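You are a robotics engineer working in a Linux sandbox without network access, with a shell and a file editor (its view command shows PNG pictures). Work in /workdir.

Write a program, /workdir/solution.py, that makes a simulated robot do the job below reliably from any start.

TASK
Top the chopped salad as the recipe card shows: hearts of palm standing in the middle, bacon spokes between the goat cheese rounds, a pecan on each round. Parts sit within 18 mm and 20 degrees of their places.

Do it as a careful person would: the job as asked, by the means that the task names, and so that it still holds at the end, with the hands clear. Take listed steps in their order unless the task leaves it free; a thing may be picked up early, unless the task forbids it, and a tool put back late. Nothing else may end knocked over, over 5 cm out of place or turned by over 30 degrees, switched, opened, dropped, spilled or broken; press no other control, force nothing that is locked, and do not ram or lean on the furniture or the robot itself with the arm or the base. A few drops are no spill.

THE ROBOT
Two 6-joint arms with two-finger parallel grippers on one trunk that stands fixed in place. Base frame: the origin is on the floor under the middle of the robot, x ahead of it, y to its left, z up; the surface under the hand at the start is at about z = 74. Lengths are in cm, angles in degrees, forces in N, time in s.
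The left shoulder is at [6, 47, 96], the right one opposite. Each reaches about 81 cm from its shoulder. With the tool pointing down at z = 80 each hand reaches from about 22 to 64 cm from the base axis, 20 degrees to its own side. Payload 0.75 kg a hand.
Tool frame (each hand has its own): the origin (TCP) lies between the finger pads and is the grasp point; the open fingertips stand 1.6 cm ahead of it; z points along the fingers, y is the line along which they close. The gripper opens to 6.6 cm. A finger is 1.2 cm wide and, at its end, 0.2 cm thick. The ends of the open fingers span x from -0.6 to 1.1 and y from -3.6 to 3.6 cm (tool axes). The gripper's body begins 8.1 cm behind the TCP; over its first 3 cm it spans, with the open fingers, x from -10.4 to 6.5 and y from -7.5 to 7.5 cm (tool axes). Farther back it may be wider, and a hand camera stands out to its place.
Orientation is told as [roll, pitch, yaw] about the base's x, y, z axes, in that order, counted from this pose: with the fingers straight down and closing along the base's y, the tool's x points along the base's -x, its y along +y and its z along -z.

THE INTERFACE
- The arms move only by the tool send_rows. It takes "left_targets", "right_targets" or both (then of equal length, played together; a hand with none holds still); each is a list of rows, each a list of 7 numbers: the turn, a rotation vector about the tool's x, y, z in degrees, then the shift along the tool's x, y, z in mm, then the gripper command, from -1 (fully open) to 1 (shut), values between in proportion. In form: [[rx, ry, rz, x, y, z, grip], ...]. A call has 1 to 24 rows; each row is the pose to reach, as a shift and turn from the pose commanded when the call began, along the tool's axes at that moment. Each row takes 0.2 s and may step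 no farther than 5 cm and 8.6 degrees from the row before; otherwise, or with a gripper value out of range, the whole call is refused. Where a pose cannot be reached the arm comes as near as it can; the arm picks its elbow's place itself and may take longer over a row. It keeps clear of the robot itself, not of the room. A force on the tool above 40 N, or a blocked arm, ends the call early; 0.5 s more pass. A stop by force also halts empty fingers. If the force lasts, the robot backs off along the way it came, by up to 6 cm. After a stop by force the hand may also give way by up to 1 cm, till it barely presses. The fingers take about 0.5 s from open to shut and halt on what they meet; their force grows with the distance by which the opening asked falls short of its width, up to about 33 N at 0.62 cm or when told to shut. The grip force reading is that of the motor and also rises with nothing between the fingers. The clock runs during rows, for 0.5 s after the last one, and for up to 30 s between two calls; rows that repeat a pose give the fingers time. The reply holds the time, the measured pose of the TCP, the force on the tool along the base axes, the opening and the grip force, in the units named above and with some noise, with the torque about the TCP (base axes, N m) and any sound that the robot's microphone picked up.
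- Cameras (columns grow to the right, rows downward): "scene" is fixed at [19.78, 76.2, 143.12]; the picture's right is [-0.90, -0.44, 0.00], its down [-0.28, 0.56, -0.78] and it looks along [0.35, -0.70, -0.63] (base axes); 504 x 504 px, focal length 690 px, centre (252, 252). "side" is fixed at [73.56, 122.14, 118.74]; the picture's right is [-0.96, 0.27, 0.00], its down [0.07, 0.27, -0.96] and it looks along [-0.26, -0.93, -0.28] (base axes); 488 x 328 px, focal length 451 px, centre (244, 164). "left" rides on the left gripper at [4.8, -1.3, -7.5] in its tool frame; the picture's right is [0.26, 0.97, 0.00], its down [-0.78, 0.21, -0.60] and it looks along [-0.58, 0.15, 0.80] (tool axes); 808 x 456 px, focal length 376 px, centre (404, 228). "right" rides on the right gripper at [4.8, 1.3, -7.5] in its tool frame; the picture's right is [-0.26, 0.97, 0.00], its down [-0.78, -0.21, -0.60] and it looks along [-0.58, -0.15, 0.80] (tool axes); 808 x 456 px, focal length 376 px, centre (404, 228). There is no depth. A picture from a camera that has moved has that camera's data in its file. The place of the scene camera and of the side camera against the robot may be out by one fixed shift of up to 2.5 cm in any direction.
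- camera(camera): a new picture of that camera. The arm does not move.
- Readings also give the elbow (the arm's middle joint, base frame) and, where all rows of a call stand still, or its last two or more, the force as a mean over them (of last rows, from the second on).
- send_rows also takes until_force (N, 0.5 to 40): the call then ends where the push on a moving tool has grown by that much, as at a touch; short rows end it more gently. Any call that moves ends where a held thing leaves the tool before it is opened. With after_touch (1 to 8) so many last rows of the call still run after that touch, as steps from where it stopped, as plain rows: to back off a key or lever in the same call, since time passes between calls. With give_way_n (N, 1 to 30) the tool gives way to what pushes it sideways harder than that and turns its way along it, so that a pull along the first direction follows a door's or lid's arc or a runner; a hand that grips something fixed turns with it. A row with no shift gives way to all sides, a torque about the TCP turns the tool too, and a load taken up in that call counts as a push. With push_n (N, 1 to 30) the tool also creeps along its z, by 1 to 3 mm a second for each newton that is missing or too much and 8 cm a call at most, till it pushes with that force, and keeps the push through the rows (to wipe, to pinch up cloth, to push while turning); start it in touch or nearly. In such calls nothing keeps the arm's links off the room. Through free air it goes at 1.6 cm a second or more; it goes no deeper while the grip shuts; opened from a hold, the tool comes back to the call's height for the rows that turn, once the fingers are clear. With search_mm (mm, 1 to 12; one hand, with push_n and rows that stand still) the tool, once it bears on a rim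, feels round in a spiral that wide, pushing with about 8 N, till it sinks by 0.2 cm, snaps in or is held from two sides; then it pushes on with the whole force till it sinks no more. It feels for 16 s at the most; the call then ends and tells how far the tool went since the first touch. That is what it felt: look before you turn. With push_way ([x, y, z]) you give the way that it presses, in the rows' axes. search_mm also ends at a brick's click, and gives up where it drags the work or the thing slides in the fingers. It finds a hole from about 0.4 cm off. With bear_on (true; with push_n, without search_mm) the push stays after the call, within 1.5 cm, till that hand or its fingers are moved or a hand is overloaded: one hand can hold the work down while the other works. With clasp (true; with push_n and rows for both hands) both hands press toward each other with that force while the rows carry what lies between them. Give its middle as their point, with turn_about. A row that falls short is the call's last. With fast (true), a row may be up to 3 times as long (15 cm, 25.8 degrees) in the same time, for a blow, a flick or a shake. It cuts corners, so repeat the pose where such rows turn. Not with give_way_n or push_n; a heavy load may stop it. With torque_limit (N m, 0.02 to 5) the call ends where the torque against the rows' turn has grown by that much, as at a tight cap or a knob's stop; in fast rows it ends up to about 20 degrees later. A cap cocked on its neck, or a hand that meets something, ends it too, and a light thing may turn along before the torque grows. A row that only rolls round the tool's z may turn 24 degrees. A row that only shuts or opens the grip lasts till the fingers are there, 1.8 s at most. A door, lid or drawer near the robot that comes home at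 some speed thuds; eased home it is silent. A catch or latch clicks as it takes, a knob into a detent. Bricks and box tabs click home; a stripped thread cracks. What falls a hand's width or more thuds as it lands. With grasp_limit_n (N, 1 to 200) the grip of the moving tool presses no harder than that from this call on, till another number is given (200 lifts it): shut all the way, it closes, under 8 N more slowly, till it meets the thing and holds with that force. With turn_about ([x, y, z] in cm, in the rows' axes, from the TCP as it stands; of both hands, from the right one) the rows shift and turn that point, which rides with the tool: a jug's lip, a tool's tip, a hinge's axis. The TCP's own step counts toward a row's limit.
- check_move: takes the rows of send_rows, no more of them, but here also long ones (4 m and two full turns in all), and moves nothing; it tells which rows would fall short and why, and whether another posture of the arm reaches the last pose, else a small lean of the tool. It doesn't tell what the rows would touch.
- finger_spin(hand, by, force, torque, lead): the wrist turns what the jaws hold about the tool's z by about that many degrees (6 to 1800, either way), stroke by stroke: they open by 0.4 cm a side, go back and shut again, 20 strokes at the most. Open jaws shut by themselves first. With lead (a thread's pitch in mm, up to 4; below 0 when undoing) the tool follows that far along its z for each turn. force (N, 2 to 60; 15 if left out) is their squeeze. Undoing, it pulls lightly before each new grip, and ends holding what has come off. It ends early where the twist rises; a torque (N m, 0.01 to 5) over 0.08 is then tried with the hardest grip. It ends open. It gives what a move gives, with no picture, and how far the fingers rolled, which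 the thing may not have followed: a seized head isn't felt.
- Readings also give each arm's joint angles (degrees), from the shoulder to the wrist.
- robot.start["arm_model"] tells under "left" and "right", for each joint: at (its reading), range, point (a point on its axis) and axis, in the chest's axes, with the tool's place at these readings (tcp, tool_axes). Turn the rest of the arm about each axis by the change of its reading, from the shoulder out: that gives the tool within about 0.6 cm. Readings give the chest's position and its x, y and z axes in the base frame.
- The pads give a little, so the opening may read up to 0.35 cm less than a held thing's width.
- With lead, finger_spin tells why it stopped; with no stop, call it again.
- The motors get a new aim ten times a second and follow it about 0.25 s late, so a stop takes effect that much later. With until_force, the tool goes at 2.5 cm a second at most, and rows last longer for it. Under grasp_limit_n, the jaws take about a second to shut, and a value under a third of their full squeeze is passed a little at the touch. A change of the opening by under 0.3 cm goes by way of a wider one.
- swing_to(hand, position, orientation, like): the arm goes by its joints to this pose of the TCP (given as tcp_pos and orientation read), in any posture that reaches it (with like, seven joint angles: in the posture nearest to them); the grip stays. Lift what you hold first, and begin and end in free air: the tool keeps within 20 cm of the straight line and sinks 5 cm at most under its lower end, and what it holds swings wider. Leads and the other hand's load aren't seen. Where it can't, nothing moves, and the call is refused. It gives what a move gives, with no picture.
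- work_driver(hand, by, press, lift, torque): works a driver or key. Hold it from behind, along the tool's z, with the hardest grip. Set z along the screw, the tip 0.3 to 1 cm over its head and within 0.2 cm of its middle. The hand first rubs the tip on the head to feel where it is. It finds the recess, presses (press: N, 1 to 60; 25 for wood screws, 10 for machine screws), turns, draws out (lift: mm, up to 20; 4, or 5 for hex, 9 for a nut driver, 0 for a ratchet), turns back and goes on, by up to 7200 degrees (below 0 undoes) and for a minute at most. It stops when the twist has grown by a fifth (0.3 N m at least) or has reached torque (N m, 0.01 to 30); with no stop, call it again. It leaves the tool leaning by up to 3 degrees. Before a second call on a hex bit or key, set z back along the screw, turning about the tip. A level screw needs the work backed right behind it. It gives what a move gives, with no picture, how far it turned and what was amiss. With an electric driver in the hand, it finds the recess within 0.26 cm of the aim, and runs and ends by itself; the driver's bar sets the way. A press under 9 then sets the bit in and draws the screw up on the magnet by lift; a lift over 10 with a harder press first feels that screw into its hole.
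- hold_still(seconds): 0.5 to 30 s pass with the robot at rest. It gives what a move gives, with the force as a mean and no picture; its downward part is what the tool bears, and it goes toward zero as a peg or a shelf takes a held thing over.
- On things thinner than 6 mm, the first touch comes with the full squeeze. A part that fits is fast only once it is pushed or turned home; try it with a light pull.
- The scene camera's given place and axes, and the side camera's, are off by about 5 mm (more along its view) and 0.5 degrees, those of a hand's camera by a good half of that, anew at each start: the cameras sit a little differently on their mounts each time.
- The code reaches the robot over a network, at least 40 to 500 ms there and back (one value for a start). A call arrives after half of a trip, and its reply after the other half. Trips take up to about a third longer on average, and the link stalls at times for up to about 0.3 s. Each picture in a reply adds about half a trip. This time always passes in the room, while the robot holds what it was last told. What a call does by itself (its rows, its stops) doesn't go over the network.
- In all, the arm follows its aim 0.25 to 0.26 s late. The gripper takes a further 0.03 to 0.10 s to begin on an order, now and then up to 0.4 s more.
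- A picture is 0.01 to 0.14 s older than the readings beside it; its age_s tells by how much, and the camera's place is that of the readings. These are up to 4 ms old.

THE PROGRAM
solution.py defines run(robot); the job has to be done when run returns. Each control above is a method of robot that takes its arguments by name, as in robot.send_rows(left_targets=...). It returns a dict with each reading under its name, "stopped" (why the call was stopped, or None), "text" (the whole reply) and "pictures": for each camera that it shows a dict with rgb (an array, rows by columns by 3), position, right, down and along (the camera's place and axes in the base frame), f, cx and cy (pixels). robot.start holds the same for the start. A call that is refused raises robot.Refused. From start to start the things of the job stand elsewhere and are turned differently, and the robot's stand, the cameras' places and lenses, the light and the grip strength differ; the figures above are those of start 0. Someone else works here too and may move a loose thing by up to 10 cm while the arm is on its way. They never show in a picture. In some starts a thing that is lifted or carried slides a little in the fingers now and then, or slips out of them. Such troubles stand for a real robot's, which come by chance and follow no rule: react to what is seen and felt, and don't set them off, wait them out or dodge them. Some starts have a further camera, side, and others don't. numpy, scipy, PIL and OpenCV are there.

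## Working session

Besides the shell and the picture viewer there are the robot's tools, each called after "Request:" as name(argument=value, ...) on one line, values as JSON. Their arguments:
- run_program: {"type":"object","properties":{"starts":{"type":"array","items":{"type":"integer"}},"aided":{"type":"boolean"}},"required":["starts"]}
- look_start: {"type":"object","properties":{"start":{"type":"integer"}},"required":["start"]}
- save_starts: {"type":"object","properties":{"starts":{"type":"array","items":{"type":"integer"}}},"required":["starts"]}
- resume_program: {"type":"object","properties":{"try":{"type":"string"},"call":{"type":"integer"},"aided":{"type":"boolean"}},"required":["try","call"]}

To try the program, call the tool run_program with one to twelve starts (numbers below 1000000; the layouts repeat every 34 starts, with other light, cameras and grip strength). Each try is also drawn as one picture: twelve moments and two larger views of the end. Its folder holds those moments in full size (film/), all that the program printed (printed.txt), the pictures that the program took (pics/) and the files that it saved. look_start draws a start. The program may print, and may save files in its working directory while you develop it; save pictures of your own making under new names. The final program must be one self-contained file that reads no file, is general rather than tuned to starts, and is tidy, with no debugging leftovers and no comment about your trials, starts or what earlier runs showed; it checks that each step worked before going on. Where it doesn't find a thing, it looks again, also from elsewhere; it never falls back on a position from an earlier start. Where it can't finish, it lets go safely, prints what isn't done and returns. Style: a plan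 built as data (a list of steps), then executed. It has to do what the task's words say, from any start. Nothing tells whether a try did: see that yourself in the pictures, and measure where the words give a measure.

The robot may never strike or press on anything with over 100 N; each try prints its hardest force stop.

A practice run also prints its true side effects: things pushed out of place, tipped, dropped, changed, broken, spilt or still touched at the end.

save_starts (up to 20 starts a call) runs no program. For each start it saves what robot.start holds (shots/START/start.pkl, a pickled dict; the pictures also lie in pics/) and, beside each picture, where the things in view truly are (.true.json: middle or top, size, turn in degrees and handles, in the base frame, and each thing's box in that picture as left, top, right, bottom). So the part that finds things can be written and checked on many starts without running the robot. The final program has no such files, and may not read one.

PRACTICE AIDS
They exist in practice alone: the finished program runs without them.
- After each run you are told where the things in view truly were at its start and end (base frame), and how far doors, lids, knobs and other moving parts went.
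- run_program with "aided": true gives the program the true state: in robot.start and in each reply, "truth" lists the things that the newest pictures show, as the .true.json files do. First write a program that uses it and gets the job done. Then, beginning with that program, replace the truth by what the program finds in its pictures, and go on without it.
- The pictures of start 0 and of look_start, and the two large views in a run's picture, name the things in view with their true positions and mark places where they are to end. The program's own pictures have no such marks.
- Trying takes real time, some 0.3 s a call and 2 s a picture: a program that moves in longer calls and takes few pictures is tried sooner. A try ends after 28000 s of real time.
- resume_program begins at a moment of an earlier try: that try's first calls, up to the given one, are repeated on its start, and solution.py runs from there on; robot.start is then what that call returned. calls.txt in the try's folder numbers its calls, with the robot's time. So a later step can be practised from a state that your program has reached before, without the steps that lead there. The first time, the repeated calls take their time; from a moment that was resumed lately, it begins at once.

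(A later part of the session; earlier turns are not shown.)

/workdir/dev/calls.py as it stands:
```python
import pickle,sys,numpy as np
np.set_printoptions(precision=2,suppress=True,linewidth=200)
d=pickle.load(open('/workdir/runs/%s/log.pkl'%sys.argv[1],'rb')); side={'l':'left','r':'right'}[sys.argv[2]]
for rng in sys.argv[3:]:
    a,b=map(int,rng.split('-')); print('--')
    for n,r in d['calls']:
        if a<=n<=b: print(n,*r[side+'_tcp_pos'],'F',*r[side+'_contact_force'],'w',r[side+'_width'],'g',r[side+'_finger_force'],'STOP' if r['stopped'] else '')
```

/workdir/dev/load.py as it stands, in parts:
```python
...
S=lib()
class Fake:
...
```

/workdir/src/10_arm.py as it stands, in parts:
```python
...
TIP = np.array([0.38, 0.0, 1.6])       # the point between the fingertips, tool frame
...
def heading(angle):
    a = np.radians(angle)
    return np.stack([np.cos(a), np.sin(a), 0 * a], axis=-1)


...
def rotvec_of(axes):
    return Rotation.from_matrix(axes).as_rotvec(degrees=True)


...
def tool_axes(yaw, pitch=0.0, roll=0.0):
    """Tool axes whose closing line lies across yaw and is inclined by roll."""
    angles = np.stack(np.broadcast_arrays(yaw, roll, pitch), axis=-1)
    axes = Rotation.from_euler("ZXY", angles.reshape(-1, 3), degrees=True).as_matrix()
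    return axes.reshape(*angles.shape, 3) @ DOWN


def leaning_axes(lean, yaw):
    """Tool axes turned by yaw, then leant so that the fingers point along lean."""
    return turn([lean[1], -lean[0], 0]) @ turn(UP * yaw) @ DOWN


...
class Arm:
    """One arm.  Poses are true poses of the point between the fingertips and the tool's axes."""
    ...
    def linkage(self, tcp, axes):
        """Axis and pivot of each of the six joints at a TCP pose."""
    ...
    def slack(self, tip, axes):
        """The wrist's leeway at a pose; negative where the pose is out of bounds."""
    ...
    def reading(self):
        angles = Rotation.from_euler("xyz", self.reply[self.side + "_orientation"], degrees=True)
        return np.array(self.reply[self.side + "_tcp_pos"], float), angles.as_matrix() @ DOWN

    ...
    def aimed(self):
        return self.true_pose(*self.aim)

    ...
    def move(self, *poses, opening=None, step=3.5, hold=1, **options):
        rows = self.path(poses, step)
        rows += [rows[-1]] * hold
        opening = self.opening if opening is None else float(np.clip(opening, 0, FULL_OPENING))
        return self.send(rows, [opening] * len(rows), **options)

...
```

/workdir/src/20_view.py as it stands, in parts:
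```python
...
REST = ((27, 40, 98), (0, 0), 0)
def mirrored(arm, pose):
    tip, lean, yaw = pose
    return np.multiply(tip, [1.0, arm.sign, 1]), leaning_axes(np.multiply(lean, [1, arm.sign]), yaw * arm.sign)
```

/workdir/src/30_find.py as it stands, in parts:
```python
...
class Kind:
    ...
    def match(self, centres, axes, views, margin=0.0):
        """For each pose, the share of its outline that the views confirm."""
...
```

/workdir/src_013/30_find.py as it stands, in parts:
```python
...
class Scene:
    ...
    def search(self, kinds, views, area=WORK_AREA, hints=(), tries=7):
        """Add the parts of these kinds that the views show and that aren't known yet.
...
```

View /workdir/runs/014_start56/film.png

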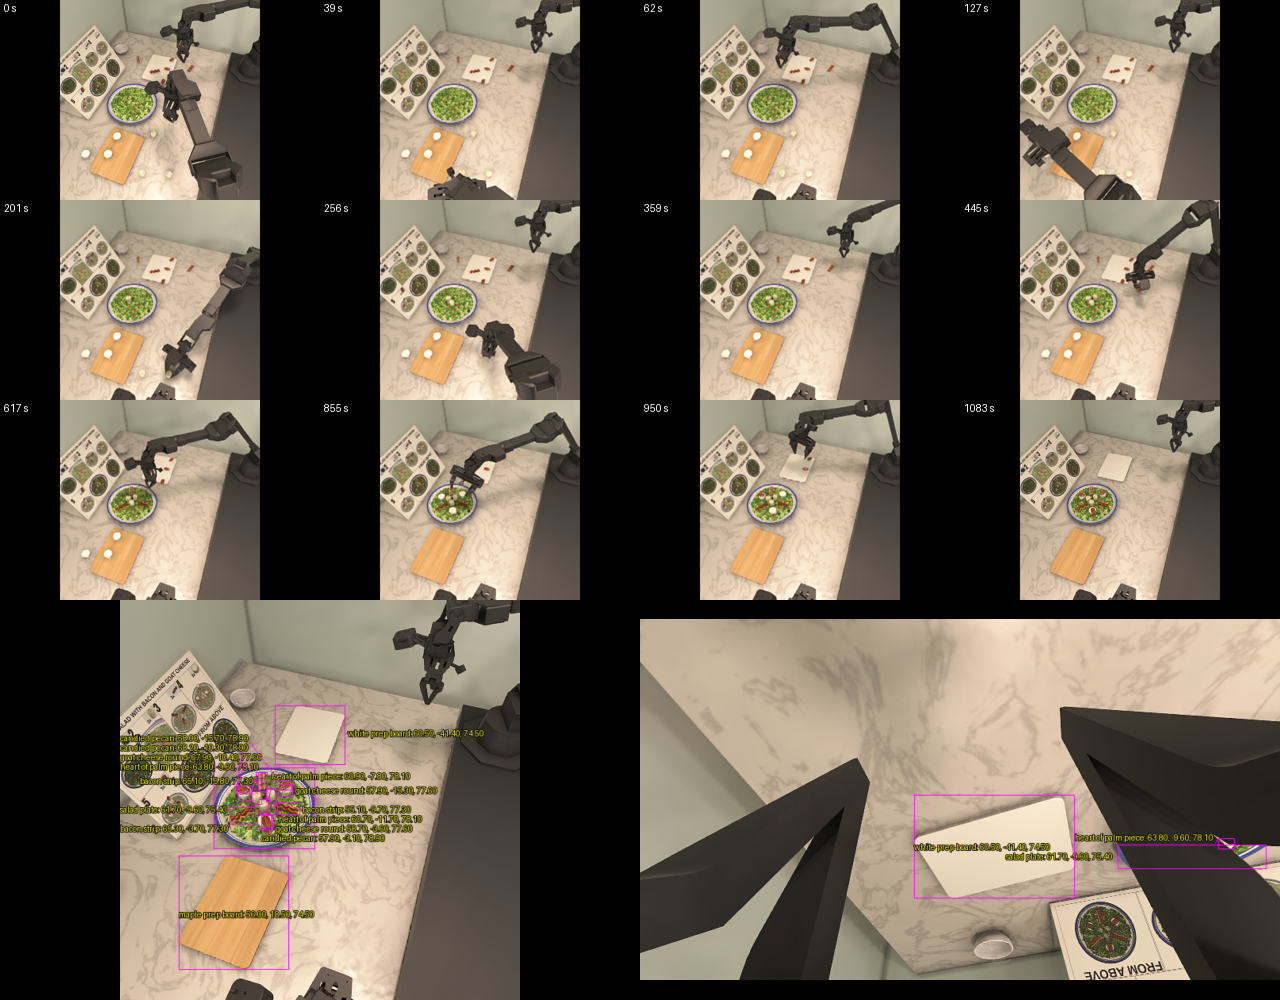

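```bash
cd /workdir && python3 dev/calls.py 014_start56 r 407-419 432-441 447-455 483-490; grep -n -A6 "PICK call 4[0-9][0-9]" runs/014_start56/trace.txt | grep -E "PICK|ease|picked" | cut -c1-190; python3 - <<'P'
import pickle
d=pickle.load(open('/workdir/runs/014_start56/log.pkl','rb'))
print(d['calls'][100][1].keys())
print(d['start']['text'][-1500:])
P
```

```text
--
408 51.27 -27.76 76.71 F 0.6 -0.7 -1.8 w 3.89 g 0.1 
409 51.47 -28.52 76.98 F 5.3 4.0 -4.3 w 3.89 g 0.1 
410 51.6 -28.83 76.83 F 5.9 7.0 -1.2 w 3.91 g 0.1 
411 51.62 -28.86 76.82 F 5.0 6.5 1.1 w 3.9 g 0.4 
412 51.6 -28.93 76.83 F 5.2 6.5 3.2 w 3.89 g 0.0 
413 51.6 -28.97 76.83 F 4.8 8.3 5.3 w 3.89 g 0.3 
414 51.64 -29.01 76.82 F 3.5 8.1 7.4 w 3.91 g 0.1 
415 51.67 -29.44 76.8 F 2.4 5.7 3.8 w 2.19 g 1.4 
416 51.67 -30.59 80.08 F 6.5 3.8 -3.7 w 1.99 g 10.1 
417 65.71 -11.7 88.58 F -7.6 -5.6 1.3 w 1.99 g 10.1 
418 67.32 -9.4 88.61 F -6.7 -5.7 2.0 w 1.99 g 9.7 
--
433 53.42 -43.34 77.77 F 2.3 0.3 0.6 w 5.39 g 0.1 
434 53.18 -43.03 76.73 F 1.4 -0.1 1.6 w 5.39 g 0.0 
435 53.19 -42.75 76.29 F -0.3 -2.4 6.2 w 5.42 g 1.1 
436 53.21 -42.8 76.25 F -0.3 -3.0 13.2 w 5.43 g 1.1 
437 53.11 -42.63 76.21 F -0.2 -2.1 10.0 w 3.86 g 0.3 
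438 52.39 -42.51 79.18 F 5.7 -0.5 -1.8 w 1.76 g 0.1 
439 52.32 -42.57 79.24 F 4.7 0.1 -3.1 w 0.02 g 0.1 
440 54.6 -34.62 91.67 F -5.8 -1.7 -0.1 w 6.61 g 0.0 
--
448 53.13 -38.29 77.84 F 0.6 0.4 2.2 w 5.37 g 0.1 
449 53.09 -39.01 76.94 F 1.0 0.9 2.3 w 5.37 g 0.1 
450 53.15 -39.19 76.69 F -2.1 2.0 8.7 w 5.41 g 1.1 
451 53.05 -39.35 76.61 F -1.8 2.1 9.4 w 3.51 g 2.3 
452 52.69 -39.75 79.74 F 5.6 2.1 -3.3 w 3.44 g 9.8 
453 56.86 -7.19 88.2 F -5.6 -4.7 0.1 w 3.44 g 9.6 
454 57.56 -3.3 88.34 F -7.5 -7.4 -0.4 w 3.44 g 9.3 
--
484 54.45 -50.87 78.03 F 0.8 -0.4 -0.2 w 3.91 g 0.0 
485 54.43 -50.96 77.31 F -0.8 -0.6 1.8 w 3.91 g 0.1 
486 54.39 -50.97 76.7 F -6.9 0.5 8.9 w 3.96 g 1.3 
487 54.52 -50.88 76.71 F -3.5 0.1 5.5 w 2.34 g 0.1 
488 53.82 -50.73 79.53 F 0.4 -0.7 -3.8 w 2.0 g 9.8 
489 58.13 -14.71 88.25 F -8.1 -5.0 -0.7 w 2.0 g 10.1 
159: 885.7 PICK call 405 right cost 3.1 p[ 51.   -30.1   75.33] t0 y96 q1.00 => p[67.61 -9.8  78.85] t0 y-1 q0.00
161- 902.5   ease [ 51.11 -30.49  75.17] lean45 slack 4.1 short [-0.09 -0.17 -0.26] calls 7 aim-pose [-0.53 -1.68 -1.78] F [3.5, 8.1, 7.4]
162- 904.2   picked True w 2.19
164- 922.4   ease [68.01 -9.77 79.04] lean52 slack 0.8 short [ 0.13 -0.32  0.09] calls 7 aim-pose [ 0.59 -1.34  0.21] F [5.7, 6.2, 4.0]
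167: 930.6 PICK call 430 right cost 2.0 p[ 51.85 -41.1   75.42] t0 y-1 q0.98 => p[57.95 -3.68 78.85] t0 y118 q0.00
169- 941.9   ease [ 52.89 -41.32  75.11] lean30 slack 12.3 short [-0.2   0.16 -0.29] calls 4 aim-pose [-1.18 -0.36 -2.26] F [-0.3, -3.0, 13.2]
170- 943.5   picked True w 3.86
174: 959.6 PICK call 445 right cost 2.2 p[ 52.79 -40.69  75.33] t0 y18 q0.98 => p[57.95 -3.68 78.85] t0 y118 q0.00
176- 968.9   ease [ 52.78 -40.97  75.1 ] lean29 slack 11.5 short [-0.08 -0.24 -0.34] calls 3 aim-pose [-0.85 -1.13 -2.  ] F [-2.1, 2.0, 8.7]
177- 970.7   picked True w 3.51
179- 988.3   ease [57.99 -3.67 78.88] lean30 slack 2.1 short [-0.13 -0.1  -0.11] calls 6 aim-pose [-0.39 -0.23 -0.5 ] F [6.4, 5.9, 8.3]
185:1010.0 PICK call 473 right cost 0.5 p[ 51.87 -50.31  75.43] t0 y69 q0.99 => p[ 57.48 -15.32  78.85] t0 y-121 q0.00
187-1015.3   picked False w 6.6
191:1028.1 PICK call 481 right cost 0.6 p[ 54.08 -50.74  75.35] t0 y64 q1.00 => p[ 57.48 -15.32  78.85] t0 y-121 q0.00
193-1037.8   ease [ 54.13 -50.59  74.95] lean14 slack 12.4 short [ 0.16  0.1  -0.21] calls 3 aim-pose [-0.33 -0.81 -1.32] F [-6.9, 0.5, 8.9]
194-1039.5   picked True w 2.34
196-1050.4   ease [ 57.17 -15.79  79.17] lean14 slack 4.2 short [-0.1  -0.03 -0.05] calls 3 aim-pose [-0.79 -0.59 -2.51] F [0.9, 1.3, 2.0]
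dict_keys(['stopped', 'clock', 'left_tcp_pos', 'left_orientation', 'left_contact_force', 'left_mean force', 'left_moment', 'left_width', 'left_finger_force', 'left_joint angles', 'left_elbow', 'right_tcp_pos', 'right_orientation', 'right_contact_force', 'right_mean force', 'right_moment', 'right_width', 'right_finger_force', 'right_joint angles', 'right_elbow', "right joints allow a turn about the tool's z of", 'chest position', 'chest axes'])
clock: 0.0
left_tcp_pos: [35.12, 1.85, 95.6]
left_orientation: [0.9, 0.5, -0.4]
left_contact_force: [0.5, -0.2, -0.1]
left_moment: [-0.01, -0.02, 0.0]
left_width: 6.61
left_finger_force: 0.0
left_joint angles: [57.2, 40.7, 0.0, 47.9, 0.0, 92.4, 56.7]
left_elbow: [19.05, 26.78, 114.99]
right_tcp_pos: [40.0, -27.5, 99.98]
right_orientation: [-0.5, 0.7, 0.2]
right_contact_force: [0.5, -0.1, -0.1]
right_moment: [0.02, -0.01, 0.01]
right_width: 6.6
right_finger_force: 0.2
right_joint angles: [29.9, 7.7, 0.0, 91.9, -0.1, 81.4, 29.7]
right_elbow: [14.66, -42.15, 124.65]
chest position: [-0.01, -0.01, 95.99]
chest axes: [[1.0, 0.0, 0.0], [0.0, 1.0, 0.0], [0.0, 0.0, 1.0]]
```

```bash
cd /workdir && python3 - <<'P'
import pickle,numpy as np
np.set_printoptions(precision=2,suppress=True,linewidth=200)
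d=pickle.load(open('/workdir/runs/014_start56/log.pkl','rb'))
C=d['calls']
# left arm parked: find transitions
shown=0
for i,(n,r) in enumerate(C):
    p=np.array(r['left_tcp_pos']); 
    if i and np.linalg.norm(p-[28.2,39.7,100])<2 and np.linalg.norm(np.array(C[i-1][1]['left_tcp_pos'])-p)>5:
        for n,r in C[i:i+6]: print(n,r['clock'],r['left_tcp_pos'],r['left_contact_force'],r['left_joint angles'])
        print(); shown+=1
        if shown>2: break
print(d['start']['arm_model']['left'])
P
```

```text
23 44.6 [27.76, 39.83, 100.23] [3.0, -1.1, 0.7] [18.0, -23.5, 0.0, 124.5, 0.3, 79.1, 17.9]
24 45.8 [27.71, 39.92, 100.21] [2.3, -1.5, 0.7] [18.0, -23.5, 0.0, 124.5, 0.1, 79.4, 17.8]
25 50.6 [27.66, 39.94, 100.18] [1.6, 0.0, 0.4] [18.0, -23.6, 0.0, 124.6, 0.1, 79.4, 17.8]
26 51.6 [27.63, 39.94, 100.15] [1.5, -0.3, 0.6] [18.0, -23.6, 0.0, 124.6, 0.1, 79.4, 17.8]
28 55.6 [27.61, 39.95, 100.14] [0.9, -0.6, 0.4] [18.0, -23.6, 0.0, 124.7, 0.1, 79.4, 17.8]
30 59.1 [27.59, 39.96, 100.13] [1.4, -1.3, 0.3] [18.0, -23.6, 0.0, 124.7, 0.0, 79.4, 17.8]

57 150.3 [28.53, 39.77, 100.08] [3.5, -1.0, 0.9] [17.7, -23.5, 0.0, 124.7, 0.2, 76.7, 17.4]
58 154.7 [28.43, 39.79, 100.06] [2.3, -0.6, 0.4] [17.7, -23.6, 0.0, 124.8, 0.2, 76.8, 17.4]
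60 156.8 [28.41, 39.79, 100.05] [2.6, -0.4, 1.3] [17.7, -23.6, 0.0, 124.9, 0.2, 76.8, 17.4]
61 159.0 [28.39, 39.8, 100.04] [2.1, -0.4, 0.0] [17.7, -23.6, 0.0, 124.9, 0.1, 76.8, 17.4]
62 160.4 [28.39, 39.79, 100.01] [2.9, -0.5, -0.3] [17.7, -23.6, 0.0, 124.9, 0.1, 76.8, 17.4]
63 163.4 [28.37, 39.8, 100.0] [1.0, 0.0, 0.0] [17.7, -23.7, 0.0, 125.0, 0.1, 76.8, 17.4]

114 265.7 [28.4, 39.59, 100.08] [3.7, -1.5, -0.5] [18.2, -23.3, 0.0, 124.6, 0.2, 77.0, 18.3]
115 270.1 [28.35, 39.68, 100.04] [3.7, -1.1, -0.2] [18.0, -23.4, 0.0, 124.7, 0.2, 77.1, 18.1]
117 272.3 [28.32, 39.69, 100.03] [1.3, -2.1, -0.3] [18.0, -23.4, 0.0, 124.8, 0.2, 77.1, 18.1]
118 274.6 [28.3, 39.7, 100.03] [2.9, -1.2, 0.4] [18.0, -23.4, 0.0, 124.8, 0.2, 77.1, 18.1]
119 275.9 [28.3, 39.68, 100.0] [3.0, -0.7, 0.1] [18.0, -23.5, 0.0, 124.8, 0.2, 77.1, 18.1]
120 277.2 [28.29, 39.68, 100.0] [1.5, -1.1, -0.7] [18.0, -23.5, 0.0, 124.8, 0.2, 77.1, 18.1]

{'at': [57.19, 40.72, 0.0, 47.9, -0.01, 92.4, 56.75], 'range': [[-175.0, 175.0], [-104.0, 70.0], [0.0, 0.0], [2.0, 178.0], [-175.0, 175.0], [-105.0, 126.0], [-175.0, 175.0]], 'point': [[6.0, 47.0, -4.81], [6.0, 47.0, 0.0], [6.0, 47.0, 0.0], [19.05, 26.76, 18.85], [29.89, 9.95, 19.33], [35.3, 1.55, 19.58], [35.21, 1.71, 9.1]], 'axis': [[0.0, 0.0, -1.0], [0.8404, 0.5419, 0.0], [0.0, 0.0, 0.0], [0.8404, 0.5419, 0.0], [-0.5417, 0.8402, -0.0241], [0.8404, 0.5419, 0.0002], [0.0094, -0.015, 0.9998]], 'slides': [False, False, False, False, False, False, False], 'tcp': [35.12, 1.85, -0.4], 'tool_axes': [[-0.9999, 0.0068, 0.0087], [0.0069, 0.9999, 0.0149], [-0.0086, 0.015, -0.9999]]}
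```

```bash
cd /workdir && cat > dev/k1.py <<'P'
# joint stiffness from aim-pose and the force readings
from load import *
import re
from scipy.optimize import least_squares
rows=[]
for name in sys.argv[1:]:
    d=pickle.load(open('/workdir/runs/%s/log.pkl'%name,'rb'))
    arms={k:S.Arm(Fake(d['start']),k) for k in('left','right')}
    byclock={'%.1f'%r['clock']:(n,r) for n,r in d['calls']}
    side=None; stopped={'left':0,'right':0}
    for l in open('/workdir/runs/%s/trace.txt'%name):
        if 'PICK' in l: side='left' if ' left ' in l else 'right'
        if '!call' in l and side and ('None' not in l or 'short' in l or 'meet' in l): stopped[side]+=1
        m=re.match(r' *(\S+) +ease.*aim-pose \[(.*?)\]',l)
        if m:
            n,r=byclock[m[1]]; a=arms[side]; a.reply=r; tcp,ax=a.reading(); tip=tcp+ax@S.TIP
            F=np.array(r[side+'_contact_force']); M=np.array(r[side+'_moment'])*100
            L=a.linkage(tcp,ax); tau=np.array([u@(np.cross(tcp-p,F)+M) for u,p in L]); J=np.array([np.cross(u,tip-p) for u,p in L]).T
            rows.append((name,side,stopped[side],np.array(m[2].split(),float),tau,J,F))
good=[r for r in rows if r[2]==0]; print(len(rows),len(good))
A=np.concatenate([r[5]*r[4] for r in good]); b=np.concatenate([-r[3] for r in good])
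x=least_squares(lambda x:A@x-b,np.full(6,1e-4),loss='soft_l1',f_scale=0.1,x_scale=1e-4).x
print('K Nm/rad',1/x/100,'res',np.median(abs(A@x-b)),np.std(A@x-b))
for name in sys.argv[1:]:
  for side in('left','right'):
    print(name,side,' '.join('%d:%s'%(r[2],np.round(r[3]+(r[5]*r[4])@x,1)) for r in [r for r in rows if r[0]==name and r[1]==side][::4]))
P
cd dev && python3 k1.py 014_start{1,5,8,12,56,65}; grep -h '!call' ../runs/014_start56/trace.txt | cut -c1-200 | head -8
```

```text
209 192
K Nm/rad [ 166.85  580.98 1566.21   45.49  122.31    0.87] res 0.25166000455392956 0.5621796950326076
014_start1 left 0:[0.6 0.5 0.3] 0:[ 0.1  0.  -0.4] 0:[ 0.2 -0.3 -0.3] 0:[ 0.2  0.  -0. ]
014_start1 right 0:[0.3 0.2 0.3] 0:[ 0.3  0.1 -0.3] 0:[0.4 0.4 0.1] 0:[0.1 0.4 0.2] 0:[ 0.1  0.2 -0.2] 0:[-1.2 -0.7 -1.5] 0:[-0.4 -0.7 -1.4]
014_start5 left 0:[ 0.3 -0.  -0.2] 0:[ 0.2  0.3 -0.1] 0:[ 0.5  0.1 -0.4] 0:[ 0.  -0.9  1.2]
014_start5 right 0:[0.2 0.6 0.8] 0:[0.2 0.4 0.6] 0:[-0.  -0.1  0.1] 2:[ 0.3 -0.5 -0.1] 2:[-0.5 -0.9 -0.6] 3:[-0.2  0.4 -0. ]
014_start8 left 0:[ 0.5  0.5 -0. ] 0:[0.7 0.8 1. ] 0:[ 0.2 -0.1 -0.1] 0:[-0.  -0.  -0.4]
014_start8 right 0:[ 0.1 -0.2 -0.3] 0:[ 0.1  0.3 -0.5] 0:[-0.3  0.5 -0.2] 0:[ 0.2  0.1 -0.2]
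014_start12 left 0:[ 0.4 -0.1  0.8] 0:[ 0.3  0.2 -0.1] 0:[-0.6  0.4 -1.1] 0:[-1.   0.6 -2.1] 0:[-1.1  0.2 -2.1]
014_start12 right 0:[-0.1 -0.  -0.5] 0:[0.3 0.6 0.8] 0:[-0.1  0.2 -0.5]
014_start56 left 0:[ 0.3 -0.1 -0.1] 0:[ 0.6  0.6 -0.3]
014_start56 right 0:[0.4 0.1 0.2] 0:[0.2 0.7 1.3] 0:[ 0.1 -0.1 -0.2] 0:[-1.3 -0.9 -1.4] 0:[0.  0.2 0.2] 0:[-0.9 -0.4 -2.5] 0:[-0.8 -0.9 -1.7]
014_start65 left 0:[ 0.3 -0.3 -0.1] 0:[0.4 0.1 0.1] 0:[ 0.  -0.3  0.2] 0:[ 0.3  0.1 -0.1] 3:[0.2 0.  0.2] 3:[-0.7  0.7 -2.3]
014_start65 right 0:[ 0.4 -0.3  0.3] 0:[ 0.3 -0.4  0.1] 0:[ 0.2 -0.1 -0.4]
 776.5    !call 355 None [-0.1, -0.8, 2.1] w 3.68 ["left hand out of reach, approached as far as the arm can: row 4 (row 4: the arm would meet the robot's body; s"]
 777.5    !call 356 None [-0.2, -1.0, 1.7] w 3.68 ["left hand out of reach, approached as far as the arm can: row 1 (row 1: the arm would meet the robot's body; s"]
 778.5    !call 357 None [-0.2, -0.5, 1.7] w 3.68 ["left hand out of reach, approached as far as the arm can: row 1 (row 1: the arm would meet the robot's body; s"]
```

```bash
cd /workdir && grep -h -E 'PICK|ease|!call' runs/014_start56/trace.txt | sed -e 's/=>.*//' -e 's/slack.*calls/c/' | tr -s ' ' | cut -c1-130 | sed -n '12,60p'
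```

```text
 299.1 ease [ 60.11 -11.51 77.34] lean22 c 7 aim-pose [0.37 0.28 0.67] F [-5.0, -3.1, 0.4]
 320.5 PICK call 146 right cost 4.3 b[ 38.52 -47.63 74.48] t0 y-104 q0.94 
 344.9 ease [ 38.39 -48. 74.2 ] lean45 c 3 aim-pose [-0.31 -0.52 -0.68] F [3.8, 4.3, 8.2]
 363.6 PICK call 162 right cost 5.9 b[ 38.37 -47.62 74.36] t0 y-104 q0.93 
 384.9 ease [ 38.39 -48.07 74.19] lean45 c 4 aim-pose [-0.41 -0.51 -0.84] F [1.9, 5.2, 10.0]
 403.6 PICK call 178 right cost 6.5 b[ 58.43 -36.53 75.44] t0 y-145 q0.97 
 429.7 ease [ 58.49 -36.52 74.82] lean0 c 5 aim-pose [-0.06 -0.04 -0.66] F [-1.4, -0.2, 8.6]
 448.9 ease [ 39.91 -26.02 74.16] lean0 c 3 aim-pose [ 0.01 0.07 -0.45] F [0.1, -0.1, 2.4]
 455.1 PICK call 198 right cost 4.0 b[ 39.89 -26.16 74.5 ] t0 y119 q0.99 
 469.1 ease [ 39.67 -25.89 74.18] lean45 c 3 aim-pose [-0.35 0.27 -0.7 ] F [1.4, -1.4, 8.3]
 487.8 ease [64.9 -3.44 77.56] lean45 c 7 aim-pose [ 0.31 -0.24 0.83] F [9.2, 6.8, 1.8]
 496.8 PICK call 218 right cost 4.3 b[ 38.38 -47.6 74.35] t0 y-105 q0.93 
 512.6 ease [ 38.34 -47.62 73.82] lean0 c 3 aim-pose [-1.39 -0.88 -1.62] F [-0.9, 0.2, 14.6]
 527.2 ease [ 64.52 -15.62 77.7 ] lean21 c 4 aim-pose [0.11 0.32 0.42] F [-9.8, -5.8, 0.6]
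 533.3 PICK call 235 right cost 4.7 b[ 72.73 -44.23 74.53] t0 y119 q0.89 
 555.1 ease [ 73.13 -44.37 74.24] lean45 c 5 aim-pose [ 0.07 -1.26 0.01] F [0.3, 3.7, 9.1]
 575.4 PICK call 252 right cost 2.7 b[ 72.5 -43.99 74.45] t0 y139 q0.93 
 588.5 ease [ 72.86 -44.14 74.15] lean37 c 5 aim-pose [-0.08 -1.26 -0.33] F [-4.1, 3.7, 11.3]
 602.7 ease [54.9 -9.59 77.28] lean37 c 4 aim-pose [-0.07 0.62 0.18] F [-4.4, -5.0, 2.9]
 624.0 PICK call 279 left cost 5.6 g[59. 20.72 75.88] t0 y-18 q0.86 
 640.8 ease [59.06 20.76 75.24] lean7 c 3 aim-pose [ 0.39 0.21 -0.23] F [-6.5, 2.8, 0.7]
 654.9 ease [33.1 8.93 74.27] lean7 c 3 aim-pose [-0.16 -0.04 -0.83] F [0.6, -1.1, 1.2]
 662.6 PICK call 296 right cost 3.1 g[32.84 8.93 74.76] t0 y-1 q0.52 
 679.7 ease [32.92 9.29 74.47] lean45 c 3 aim-pose [-0.16 0.54 0.27] F [-2.7, -5.4, 3.7]
 699.6 ease [68.02 -9.57 77.66] lean45 c 7 aim-pose [-0.21 0.2 0.53] F [9.8, 6.4, 1.8]
 707.8 PICK call 319 left cost 2.4 g[59.33 11.39 75.84] t0 y-26 q0.87 
 724.8 ease [59.67 11.49 75.47] lean45 c 4 aim-pose [ 0.46 0.17 -0.14] F [-3.7, 4.1, 0.9]
 743.1 ease [58.11 -4.02 77.38] lean45 c 7 aim-pose [ 0.26 -0.07 0.28] F [-2.6, 3.5, 1.6]
 751.8 PICK call 341 left cost 4.0 g[68.96 23.88 74.64] t0 y-25 q0.52 
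 765.7 ease [69.24 23.84 74.4 ] lean29 c 7 aim-pose [0.12 0.23 0.08] F [-0.3, 0.0, 1.3]
 776.5 !call 355 None [-0.1, -0.8, 2.1] w 3.68 ["left hand out of reach, approached as far as the arm can: row 4 (row 4: the arm w
 777.5 !call 356 None [-0.2, -1.0, 1.7] w 3.68 ["left hand out of reach, approached as far as the arm can: row 1 (row 1: the arm w
 778.5 !call 357 None [-0.2, -0.5, 1.7] w 3.68 ["left hand out of reach, approached as far as the arm can: row 1 (row 1: the arm w
 778.5 ease [33.25 -0.07 74.94] lean29 c 3 aim-pose [0. 0. 0.] F [-0.2, -0.5, 1.7]
 811.9 PICK call 373 right cost 0.7 g[34.04 -0.62 74.55] t0 y-27 q0.55 
 829.7 ease [34.21 -0.55 74.25] lean14 c 3 aim-pose [-0.89 -0.15 -1.65] F [-2.3, -5.1, 1.5]
 844.1 ease [ 57.63 -15.21 77.35] lean14 c 3 aim-pose [-0.9 -0.47 -2.6 ] F [0.8, 0.8, 1.1]
 885.7 PICK call 405 right cost 3.1 p[ 51. -30.1 75.33] t0 y96 q1.00 
 902.5 ease [ 51.11 -30.49 75.17] lean45 c 7 aim-pose [-0.53 -1.68 -1.78] F [3.5, 8.1, 7.4]
 922.4 ease [68.01 -9.77 79.04] lean52 c 7 aim-pose [ 0.59 -1.34 0.21] F [5.7, 6.2, 4.0]
 930.6 PICK call 430 right cost 2.0 p[ 51.85 -41.1 75.42] t0 y-1 q0.98 
 941.9 ease [ 52.89 -41.32 75.11] lean30 c 4 aim-pose [-1.18 -0.36 -2.26] F [-0.3, -3.0, 13.2]
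 959.6 PICK call 445 right cost 2.2 p[ 52.79 -40.69 75.33] t0 y18 q0.98 
 968.9 ease [ 52.78 -40.97 75.1 ] lean29 c 3 aim-pose [-0.85 -1.13 -2. ] F [-2.1, 2.0, 8.7]
 988.3 ease [57.99 -3.67 78.88] lean30 c 6 aim-pose [-0.39 -0.23 -0.5 ] F [6.4, 5.9, 8.3]
1010.0 PICK call 473 right cost 0.5 p[ 51.87 -50.31 75.43] t0 y69 q0.99 
1028.1 PICK call 481 right cost 0.6 p[ 54.08 -50.74 75.35] t0 y64 q1.00 
1037.8 ease [ 54.13 -50.59 74.95] lean14 c 3 aim-pose [-0.33 -0.81 -1.32] F [-6.9, 0.5, 8.9]
1050.4 ease [ 57.17 -15.79 79.17] lean14 c 3 aim-pose [-0.79 -0.59 -2.51] F [0.9, 1.3, 2.0]
```

```bash
cd /workdir && cp solution.py dev/solution_014.py && cp -r src src_014 && cat > dev/exp1.py <<'P'

import pickle
class Rec:
    def __init__(s, r): s.r = r; s.start = r.start; s.log = []
    def send_rows(s, **k):
        r = s.r.send_rows(**k); s.log.append((k, {n: v for n, v in r.items() if n not in ('truth', 'pictures')})); return r
def run(robot):
    global TRUNK
    rec = Rec(robot); rng = np.random.default_rng(0)
    arms = [Arm(rec, s) for s in ('left', 'right')]
    for a in arms: a.move((a.aimed[0] + [0, 0, 2], a.aimed[1]), mirrored(a, REST))
    a = arms[0]; out = []
    a.move((np.array([36, 15, 88.]), tool_axes(-30)))
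    TRUNK = -99
    while len(out) < 900:
        tip = rng.uniform([22, -22, 74], [44, 50, 86]); lean = heading(rng.uniform(0, 360))[:2] * 55 * np.sqrt(rng.uniform())
        axes = leaning_axes(lean, rng.uniform(-180, 180))
        wrist = tip - axes @ TIP - a.hand * axes[:, 2]
        if a.slack(tip, axes) < 0 or wrist[0] > 30 or wrist[0] < 8: continue
        p = tip - axes @ TIP; tcp, ax = a.aim
        try: r = robot.check_move(left_targets=[[*map(float, rotvec_of(ax.T @ axes)), *map(float, ax.T @ (p - tcp) * 10), -1]]); t = r['text']
        except robot.Refused as e: t = 'REFUSED ' + str(e)
        out.append((tip, axes, t))
    TRUNK = 16
    n0 = len(rec.log); aims = []
    for i in range(40):
        while True:
            tip = rng.uniform([32, -12, 86], [66, 45, 92]); lean = heading(rng.uniform(0, 360))[:2] * 48 * np.sqrt(rng.uniform())
            axes = leaning_axes(lean, rng.uniform(-180, 180))
            if a.slack(tip, axes) > 0.3 and (tip - 25 * axes[:, 2])[0] > 24: break
        ok = a.move((tip, axes)); aims.append((len(rec.log), a.aim, ok))
        for k in range(2):
            ok = a.move((a.aimed[0] + rng.normal(size=3) * 0.7, axes), step=0.5, until_force=18); aims.append((len(rec.log), a.aim, ok))
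    pickle.dump(dict(start=robot.start, checks=out, log=rec.log, aims=aims), open('exp.pkl', 'wb'))
P
cat src/10_arm.py src/20_view.py dev/exp1.py > solution.py
```

```text
(no output)
```

Request:
run_program(starts=[56], aided=true)

```text
start 56: the program ran to its end; ended at 652 s after 1057 calls; force stops 0; side effects: none; picture: runs/015_start56/film.png
truly, at the start (base frame, cm): salad plate middle [61.7, -9.5, 75.4], turned -91.0 degrees; heart of palm piece middle [44.2, 4.1, 75.3], turned 155.0 degrees; heart of palm piece middle [31.2, 19.7, 75.3], turned -164.0 degrees; heart of palm piece middle [42.0, 23.1, 75.3], turned -7.0 degrees; bacon strip middle [73.4, -44.3, 74.5], turned 119.0 degrees; bacon strip middle [59.0, -36.5, 75.5], turned -147.0 degrees; bacon strip middle [39.1, -47.5, 74.5], turned -106.0 degrees; goat cheese round middle [69.7, 23.7, 74.8], turned -57.0 degrees; goat cheese round middle [59.7, 20.6, 75.8], turned -33.0 degrees; goat cheese round middle [60.0, 11.3, 75.8], turned 3.0 degrees; candied pecan middle [51.3, -30.2, 75.5], turned -84.0 degrees; candied pecan middle [52.4, -41.1, 75.5], turned -2.0 degrees; candied pecan middle [52.5, -50.3, 75.5], turned -111.0 degrees; white prep board middle [57.1, -40.8, 74.5], turned -87.0 degrees; maple prep board middle [56.0, 18.5, 74.5], turned -90.0 degrees
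truly, at the end (base frame, cm): salad plate middle [61.7, -9.5, 75.4], turned -91.0 degrees; heart of palm piece middle [44.2, 4.1, 75.3], turned 155.0 degrees; heart of palm piece middle [31.2, 19.7, 75.3], turned -164.0 degrees; heart of palm piece middle [42.0, 23.1, 75.3], turned -7.0 degrees; bacon strip middle [73.4, -44.3, 74.5], turned 119.0 degrees; bacon strip middle [59.0, -36.5, 75.5], turned -147.0 degrees; bacon strip middle [39.1, -47.5, 74.5], turned -106.0 degrees; goat cheese round middle [69.7, 23.7, 74.8], turned -57.0 degrees; goat cheese round middle [59.7, 20.6, 75.8], turned -33.0 degrees; goat cheese round middle [60.0, 11.3, 75.8], turned 3.0 degrees; candied pecan middle [51.3, -30.2, 75.5], turned -84.0 degrees; candied pecan middle [52.4, -41.1, 75.5], turned -2.0 degrees; candied pecan middle [52.5, -50.3, 75.5], turned -111.0 degrees; maple prep board middle [56.0, 18.5, 74.5], turned -90.0 degrees; white prep board middle [57.1, -40.8, 74.5], turned -87.0 degrees
```

```bash
cd /workdir/dev && cat > e1.py <<'P'
from load import *
import re,collections
d=pickle.load(open('/workdir/runs/015_start56/exp.pkl','rb')); a=S.Arm(Fake(d['start']),'left')
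c=collections.Counter(re.sub(r'-?\d+(\.\d+)?','#',t)[:330] for _,_,t in d['checks'])
for k,v in c.most_common(9): print(v,repr(k))
print(d['log'][20][1]['text'][:1500])
for n,(p,R),ok in d['aims'][::3][:40]:
    r=d['log'][n-1][1]; a.reply=r; q,Q=a.reading()
    print(n,ok,p,'dp',p-q,'dR',S.rotvec_of(R@Q.T),'F',r['left_contact_force'],r['left_moment'],'SHORT' if 'reach' in r['text'] else '')
P
python3 e1.py
```

```text
698 'every row is in reach'
90 "left hand would fall short: row # (row #: the arm would meet the robot's body; short by # cm and # degrees; no clear posture reaches the last pose from here; it does with the tool turned by [#, #, #] degrees about the base axes)"
71 'left hand would fall short: row # (row #: joint # at its end (# is at the shoulder); short by # cm and # degrees; another posture of the arm reaches the last pose)'
20 'left hand would fall short: row # (row #: joint # at its end (# is at the shoulder); short by # cm and # degrees; no clear posture reaches the last pose from here; it does with the tool turned by [#, #, #] degrees about the base axes)'
12 "left hand would fall short: row # (row #: the arm would meet the robot's body; short by # cm and # degrees; no clear posture reaches the last pose from here)"
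8 'left hand would fall short: row # (row #: joint # at its end (# is at the shoulder); short by # cm and # degrees; no clear posture reaches the last pose from here)'
1 "left hand would fall short: row # (row #: the arm would meet the robot's body; short by # cm and # degrees; another posture of the arm reaches the last pose)"
clock: 300.5
left_tcp_pos: [50.79, 25.83, 91.81]
left_orientation: [-23.9, 21.6, 72.2]
left_contact_force: [-3.4, 0.9, 0.7]
left_moment: [0.0, 0.08, -0.04]
left_width: 6.61
left_finger_force: 0.1
left_joint angles: [17.5, 17.2, 0.0, 100.8, 31.1, 41.0, 74.2]
left_elbow: [19.75, 42.62, 122.82]
right_tcp_pos: [27.36, -39.91, 99.92]
right_orientation: [-0.4, 0.4, 0.1]
right_contact_force: [-0.3, 0.8, -0.4]
right_moment: [0.0, 0.02, 0.0]
right_width: 6.6
right_finger_force: 0.1
right_joint angles: [18.6, -23.9, 0.0, 125.3, -0.2, 79.1, 18.5]
right_elbow: [-0.55, -49.05, 125.71]
left joints allow a turn about the tool's z of: [250.0, -100.0]
chest position: [-0.01, -0.01, 95.99]
chest axes: [[1.0, 0.0, 0.0], [0.0, 1.0, 0.0], [0.0, 0.0, 1.0]]
4 True [61.95 18.54 90.2 ] dp [ 0.18  0.06 -0.09] dR [-0.4  -1.09  0.34] F [-3.9, 2.2, 1.3] [0.05, 0.11, 0.08] 
7 True [32.28  7.64 89.41] dp [-0.18 -0.02  0.38] dR [-1.13 -0.49  0.77] F [4.5, -3.7, -1.7] [-0.08, -0.09, -0.05] 
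10 True [44.19 37.95 90.95] dp [-0.03  0.12 -0.44] dR [ 0.01 -0.54 -0.14] F [-5.2, -0.1, -0.5] [0.01, -0.14, 0.02] 
14 True [37.03 35.86 88.52] dp [-0.12  0.03 -0.14] dR [-0.4  -1.4   0.52] F [3.8, -2.0, -1.1] [0.02, 0.11, 0.05] 
18 True [47.81 32.02 91.48] dp [ 0.21  0.08 -0.35] dR [-0.09 -0.91  0.43] F [-1.8, 0.5, -0.3] [0.04, 0.11, -0.02] 
22 True [51.28 25.71 91.53] dp [ 0.2   0.12 -0.38] dR [-0.19 -0.89  0.59] F [-4.6, 1.7, 0.5] [-0.02, 0.02, 0.0] 
25 True [51.57 28.29 88.19] dp [-0.08  0.04 -0.43] dR [-0.03 -0.53  0.36] F [-8.5, 2.2, -0.2] [-0.07, -0.12, 0.07] 
30 True [49.03 36.25 88.29] dp [-0.11  0.16  0.3 ] dR [-0.14 -1.56 -0.04] F [4.4, -2.3, -2.0] [0.01, 0.05, 0.05] 
33 True [33.06 31.76 91.63] dp [-0.39 -0.01 -0.35] dR [ 0.02 -0.35  0.64] F [3.4, -2.4, -0.9] [-0.06, -0.13, -0.03] 
36 True [57.78 34.17 91.09] dp [ 0.27  0.12 -0.22] dR [-0.34 -1.5   0.41] F [-4.4, 1.9, 0.4] [0.02, 0.1, 0.06] 
40 False [46.13 18.78 90.58] dp [0. 0. 0.] dR [0. 0. 0.] F [0.0, 1.0, 1.5] [0.06, 0.09, -0.05] SHORT
46 True [52.14 41.96 92.89] dp [0.43 0.53 1.47] dR [ 0.51 -2.15  0.19] F [2.4, -0.3, -2.7] [-0.01, 0.17, 0.0] 
49 True [32.7  37.89 91.22] dp [-0.06  0.19  0.46] dR [ 0.3  -0.41  0.37] F [4.6, -1.4, -1.1] [-0.05, -0.13, -0.08] 
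53 True [36.26 28.39 89.2 ] dp [0.08 0.09 0.4 ] dR [-0.41 -0.92 -0.32] F [2.6, -2.5, -0.6] [0.03, 0.07, 0.07] 
56 True [32.72 20.53 87.71] dp [0.33 0.06 0.15] dR [-0.5  -0.16 -0.06] F [-3.2, 2.0, 0.1] [-0.05, -0.15, 0.0] 
60 True [33.07 22.01 90.28] dp [ 0.17 -0.01  0.14] dR [ 0.09 -0.05  0.31] F [-2.7, 3.1, -0.1] [-0.12, -0.09, 0.06] 
63 True [45.01  4.05 88.09] dp [0.28 0.09 0.35] dR [-0.66 -0.44  0.19] F [-1.6, 1.9, 2.1] [0.11, 0.09, -0.08] 
67 True [43.93 42.05 90.43] dp [0.15 0.45 0.85] dR [-0.01 -1.4   0.22] F [4.0, -2.2, -1.0] [-0.02, 0.01, 0.01] 
71 True [52.48 22.01 92.59] dp [0.48 0.2  0.39] dR [-0.36 -0.65  0.13] F [-4.8, 2.3, -0.2] [0.08, 0.09, -0.04] 
75 True [38.52 28.31 92.06] dp [-0.07  0.18  0.69] dR [-0.16 -1.   -0.25] F [3.9, -1.5, -0.9] [-0.09, -0.05, 0.01] 
78 True [42.9  18.08 88.36] dp [ 0.2   0.35 -0.08] dR [-0.13  0.13  0.98] F [-1.3, 0.7, 1.8] [0.0, 0.09, -0.15] 
81 True [51.21 37.57 91.39] dp [0.24 0.35 0.26] dR [ 0.34 -0.58  0.34] F [-5.1, 2.7, -0.6] [-0.13, -0.1, -0.06] 
85 True [33.72 11.88 92.89] dp [-0.02  0.1   0.59] dR [-0.91 -0.51  0.03] F [3.3, -2.8, -0.2] [0.12, 0.09, -0.06] 
89 True [55.76 17.07 90.22] dp [0.5  0.28 0.34] dR [-0.39 -0.65  0.54] F [-4.1, 1.4, 0.9] [0.04, 0.07, -0.11] 
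93 True [44.15 17.14 91.18] dp [0.07 0.17 0.17] dR [ 0.23  0.02 -0.19] F [-2.4, 3.0, -0.5] [-0.09, -0.01, -0.06] 
97 True [36.69 25.69 91.44] dp [0.07 0.21 0.52] dR [-0.77 -0.84  0.33] F [3.1, -3.3, -0.6] [0.08, 0.01, -0.01] 
101 True [40.54 41.97 88.77] dp [0.19 0.35 0.11] dR [ 0.26 -0.41  0.06] F [-4.7, 1.2, 0.2] [0.01, -0.1, -0.03] 
105 True [34.79 13.24 87.39] dp [0.05 0.18 0.19] dR [-0.36 -0.3   0.28] F [1.0, -0.6, 0.3] [0.0, 0.06, -0.14] 
108 True [43.58 22.26 92.23] dp [0.25 0.08 0.25] dR [-0.16 -0.25 -0.16] F [-4.1, 4.4, -0.1] [-0.13, -0.04, -0.07] 
112 True [61.95 33.63 87.64] dp [0.23 0.39 0.46] dR [-0.03 -0.19  0.52] F [-7.5, -0.5, 0.4] [0.06, -0.11, 0.05] 
117 True [45.37 22.92 92.89] dp [0.12 0.09 0.28] dR [-0.12 -0.21 -0.12] F [-5.1, 5.9, 0.1] [-0.08, 0.0, -0.07] 
122 True [36.54 34.71 87.78] dp [-0.07  0.37 -0.11] dR [-0.19  0.53  0.44] F [-0.1, 0.3, 1.4] [0.13, -0.06, 0.02] 
126 True [40.66 -4.35 90.34] dp [ 0.31 -0.    0.47] dR [-0.53 -0.27  0.11] F [-2.3, 7.9, 0.4] [-0.12, -0.03, -0.05] 
130 True [48.87 23.51 89.46] dp [0.18 0.32 0.2 ] dR [ 0.06 -0.78  0.45] F [-6.2, 5.0, -0.7] [-0.14, -0.02, -0.06] 
134 True [32.4  29.92 93.01] dp [0.02 0.24 0.39] dR [-0.32 -0.63  0.21] F [2.8, -2.9, -0.3] [0.12, 0.1, -0.01] 
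138 True [36.75 17.03 91.38] dp [0.1  0.04 0.25] dR [-0.14 -0.61  0.12] F [-4.4, 5.7, 0.0] [-0.14, 0.01, -0.02] 
141 True [41.24 41.51 90.34] dp [0.25 0.37 0.17] dR [-0.04 -0.59  0.01] F [-3.8, -1.6, 0.5] [0.1, -0.09, 0.06] 
145 True [42.39  6.39 88.7 ] dp [0.42 0.08 0.26] dR [-0.47 -0.65  0.24] F [-3.9, 2.9, 1.8] [0.02, 0.13, -0.09] 
150 True [47.81 38.35 89.26] dp [0.17 0.4  0.26] dR [ 0.64 -0.22  0.57] F [-5.8, 0.0, -0.2] [0.0, -0.12, 0.05] 
155 True [32.11 15.43 87.79] dp [0.12 0.03 0.17] dR [-0.29  0.08 -0.29] F [-3.9, 3.8, 0.0] [-0.12, -0.05, 0.03] 
```

```bash
cd /workdir/dev && cat > e2.py <<'P'
from load import *
from scipy.optimize import least_squares
d=pickle.load(open('/workdir/runs/015_start56/exp.pkl','rb')); a=S.Arm(Fake(d['start']),'left')
D=[];seg=0;prev=0
for n,(p,R),ok in d['aims']:
    if any('reach' in r['text'] for _,r in d['log'][prev:n]): seg+=1; prev=n; continue
    prev=n
    r=d['log'][n-1][1]; a.reply=r; q,Q=a.reading()
    F=np.array(r['left_contact_force']); M=np.array(r['left_moment'])*100
    L=a.linkage(q,Q); J=np.array([np.r_[np.cross(u,q-pv),u] for u,pv in L]).T
    tau=J.T@np.r_[F,M]; dx=np.r_[p-q,np.radians(S.rotvec_of(R@Q.T))]
    D.append((seg,J,tau,dx,q,np.linalg.solve(J,dx)))
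print(len(D),seg,[sum(x[0]==s for x in D) for s in range(seg+1)])
for x in D[:14]: print(x[2]/100,np.degrees(x[5]))
def res(z):
    out=[]
    for s,J,tau,dx,q,_ in D:
        o=z[12+6*s:18+6*s]
        e=dx-J@(-tau*z[:6]/1e4+np.radians(z[6:12]))-np.r_[o[:3]+np.cross(np.radians(o[3:]),q-[45,25,90]),np.radians(o[3:])]
        out.append(e*[1,1,1,20,20,20])
    return np.r_[np.concatenate(out),z[6:]*0.05]
z=least_squares(res,np.r_[np.ones(6),np.zeros(12+6*seg)],loss='soft_l1',f_scale=0.15).x
print('K',100/z[:6],'bias',z[6:12],z[12:].reshape(-1,6)); e=res(z)[:6*len(D)].reshape(-1,6); print(e.std(0)*[1,1,1,2.9,2.9,2.9], np.array([x[3] for x in D]).std(0)*[1,1,1,57,57,57])
P
python3 e2.py
```

```text
119 1 [30, 89]
[ 0.2  -0.44  0.8  -0.11  0.62 -0.03] [ 0.01  0.1   0.62  3.06 -1.19 -3.33]
[ 0.02  0.58 -0.64  0.06 -0.49  0.  ] [-0.24 -1.13  1.43  2.89 -0.92 -3.29]
[ 0.28  0.1   1.29 -0.09  0.81  0.01] [ 0.12  0.19  0.44  2.74 -1.13 -3.02]
[ 0.74  0.3  -1.42  0.31 -1.16  0.06] [-0.16 -1.11  1.15 -0.09 -1.26 -0.89]
[-0.14  0.77  0.73 -0.09  0.15 -0.02] [-0.21 -0.46  0.25  0.01 -1.1  -0.7 ]
[ 0.19  0.46  1.72  0.04  0.96 -0.01] [-0.26  0.53  0.11  0.16 -1.23 -0.83]
[-0.49  0.29  1.2   0.09  0.58  0.02] [ 0.09 -0.07  0.76  0.36 -1.08  0.67]
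[ 0.84  0.28 -1.15  0.23 -0.87 -0.  ] [-0.1  -1.71  1.58  0.12 -1.62  0.25]
[ 0.54  0.09 -1.43 -0.1  -0.99  0.02] [-0.06 -1.28  1.68  0.33 -1.62  0.59]
[-0.15  0.15 -1.19  0.04 -0.77 -0.01] [-0.16 -0.78  1.29  0.33 -1.62 -1.35]
[-0.11  0.47 -0.48  0.08 -0.7   0.05] [-0.2  -0.7   0.75  0.09 -1.11 -1.44]
[ 0.35  0.64  1.42  0.01  0.47 -0.01] [-0.22  0.24  0.6   0.09 -1.27 -1.  ]
[-0.08  0.33  0.82  0.04  0.49  0.01] [ 0.06  0.11  0.75  0.06 -1.8  -0.11]
[-0.38 -0.37 -0.25 -0.11  0.07  0.01] [ 0.27  0.23  1.44 -0.11 -1.77  0.06]
K [3043.17  125.04 -229.38  195.13  157.43   21.09] bias [ 0.19 -1.04 -0.18  0.17  0.08 -0.02] [[-0.29 -0.07 -1.09  0.06  0.24  0.22]
 [-0.11  0.16 -0.47  0.17  0.44  0.06]]
[0.19 0.14 0.26 0.34 0.42 0.25] [0.18 0.18 0.47 0.43 0.47 0.23]
```

```bash
cd /workdir/dev && cat > e3.py <<'P'
from load import *
import matplotlib
P
cat > e3.py <<'P'
from load import *
import re
d=pickle.load(open('/workdir/runs/015_start56/exp.pkl','rb')); a=S.Arm(Fake(d['start']),'left')
R=[]
for tip,ax,t in d['checks']:
    w=tip-ax@S.TIP-a.hand*ax[:,2]; k='ok' if 'every' in t else 'body' if 'body' in t else 'joint'+re.search(r'joint (\d)',t)[1]
    m=re.search(r'short by (\S+) cm and (\S+) deg',t)
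    R.append((k,tip,ax,w,m and (float(m[1]),float(m[2]))))
import collections; print(collections.Counter(r[0] for r in R), a.hand)
im=np.full((700,1500,3),255,np.uint8)
col={'ok':(0,170,0),'body':(0,0,255)}
for k,tip,ax,w,s in R:
    c=col.get(k,(255,150,0))
    cv2.circle(im,(int((w[1]+25)*8),int(300-(w[0]-5)*10)),3,c,-1)
    cv2.circle(im,(int((tip[1]+25)*8),int(690-(tip[0]-15)*10)),3,c,-1)
    cv2.circle(im,(int(800+(w[0]-5)*20),int(690-(w[2]-80)*20)),3,c,-1)
cv2.imwrite('e3.png',im)
for k,tip,ax,w,s in [r for r in R if r[0]=='body' and r[3][0]>16][:25]: print(tip,'w',w,'x',ax[:,0],s)
P
python3 e3.py
```

```text
Counter({'ok': 698, 'body': 103, 'joint6': 99}) 19.98306282830538
[28.59  8.43 74.34] w [17.9  -2.09 89.86] x [-0.4  -0.59 -0.7 ] (1.3, 7.0)
[24.54 26.18 74.08] w [19.66 14.46 91.54] x [-0.75  0.63  0.2 ] (1.9, 3.0)
[23.06 25.26 74.14] w [20.42 24.41 95.55] x [-0.89 -0.44 -0.14] (0.4, 1.0)
[29.22 12.42 74.33] w [19.39 -0.45 88.59] x [-0.24 -0.62 -0.75] (0.4, 3.0)
[26.82 30.17 76.17] w [18.76 17.94 92.03] x [-0.38 -0.61 -0.69] (1.1, 5.0)
[23.84 48.83 75.16] w [24.27 64.74 89.75] x [ 0.05 -0.69  0.72] (1.6, 5.0)
[25.5  30.   80.54] w [16.89 17.79 96.13] x [0.38 0.63 0.68] (1.4, 7.0)
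[32.51  2.74 75.77] w [24.26  9.   94.71] x [0.93 0.06 0.37] (0.4, 3.0)
[32.36 -8.11 79.28] w [16.52 -9.95 93.83] x [ 0.69 -0.12  0.71] (5.0, 31.0)
[24.86 26.18 76.71] w [16.15 11.49 89.92] x [0.25 0.58 0.78] (3.7, 18.0)
[26.95  3.71 77.16] w [18.63 -3.73 95.64] x [ 0.93 -0.1   0.36] (0.4, 3.0)
[24.44 17.72 74.46] w [17.31  9.11 92.93] x [0.88 0.21 0.42] (3.7, 27.0)
[31.91 -5.86 76.67] w [18.24 -8.16 93.22] x [0.51 0.7  0.5 ] (1.7, 7.0)
[25.06  1.63 80.72] w [ 17.05 -10.33  96.81] x [-0.44  0.82  0.36] (0.4, 1.0)
[24.99 31.03 74.94] w [18.87 21.22 93.16] x [-0.95  0.13 -0.27] (2.2, 4.0)
[25.1  31.79 74.75] w [16.03 20.79 90.95] x [ 0.89 -0.42  0.19] (6.4, 44.0)
[22.25  3.04 77.56] w [24.19 11.15 97.47] x [ 0.22  0.89 -0.4 ] (0.8, 3.0)
[34.18  8.57 79.51] w [20.28 12.06 95.65] x [ 0.76 -0.06  0.64] (0.8, 11.0)
[24.77  7.41 79.53] w [16.75 -5.59 94.77] x [-0.44  0.79  0.42] (1.7, 6.0)
[29.5  24.29 79.25] w [22.53 11.65 95.3 ] x [0.77 0.31 0.55] (0.4, 3.0)
[33.04 -4.73 76.37] w [20.76 -9.83 93.38] x [ 0.83 -0.16  0.53] (3.3, 21.0)
[23.17  4.78 76.63] w [21.46  9.33 97.66] x [-0.69  0.69 -0.22] (0.6, 1.0)
[23.04 -5.17 78.55] w [16.55 -8.9  98.8 ] x [0.77 0.54 0.33] (1.8, 8.0)
[35.4   2.06 75.64] w [19.62 -2.78 89.56] x [ 0.68 -0.02  0.73] (0.3, 2.0)
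[24.46 28.8  74.64] w [19.47 26.81 95.55] x [-0.04  1.    0.07] (2.2, 6.0)
```

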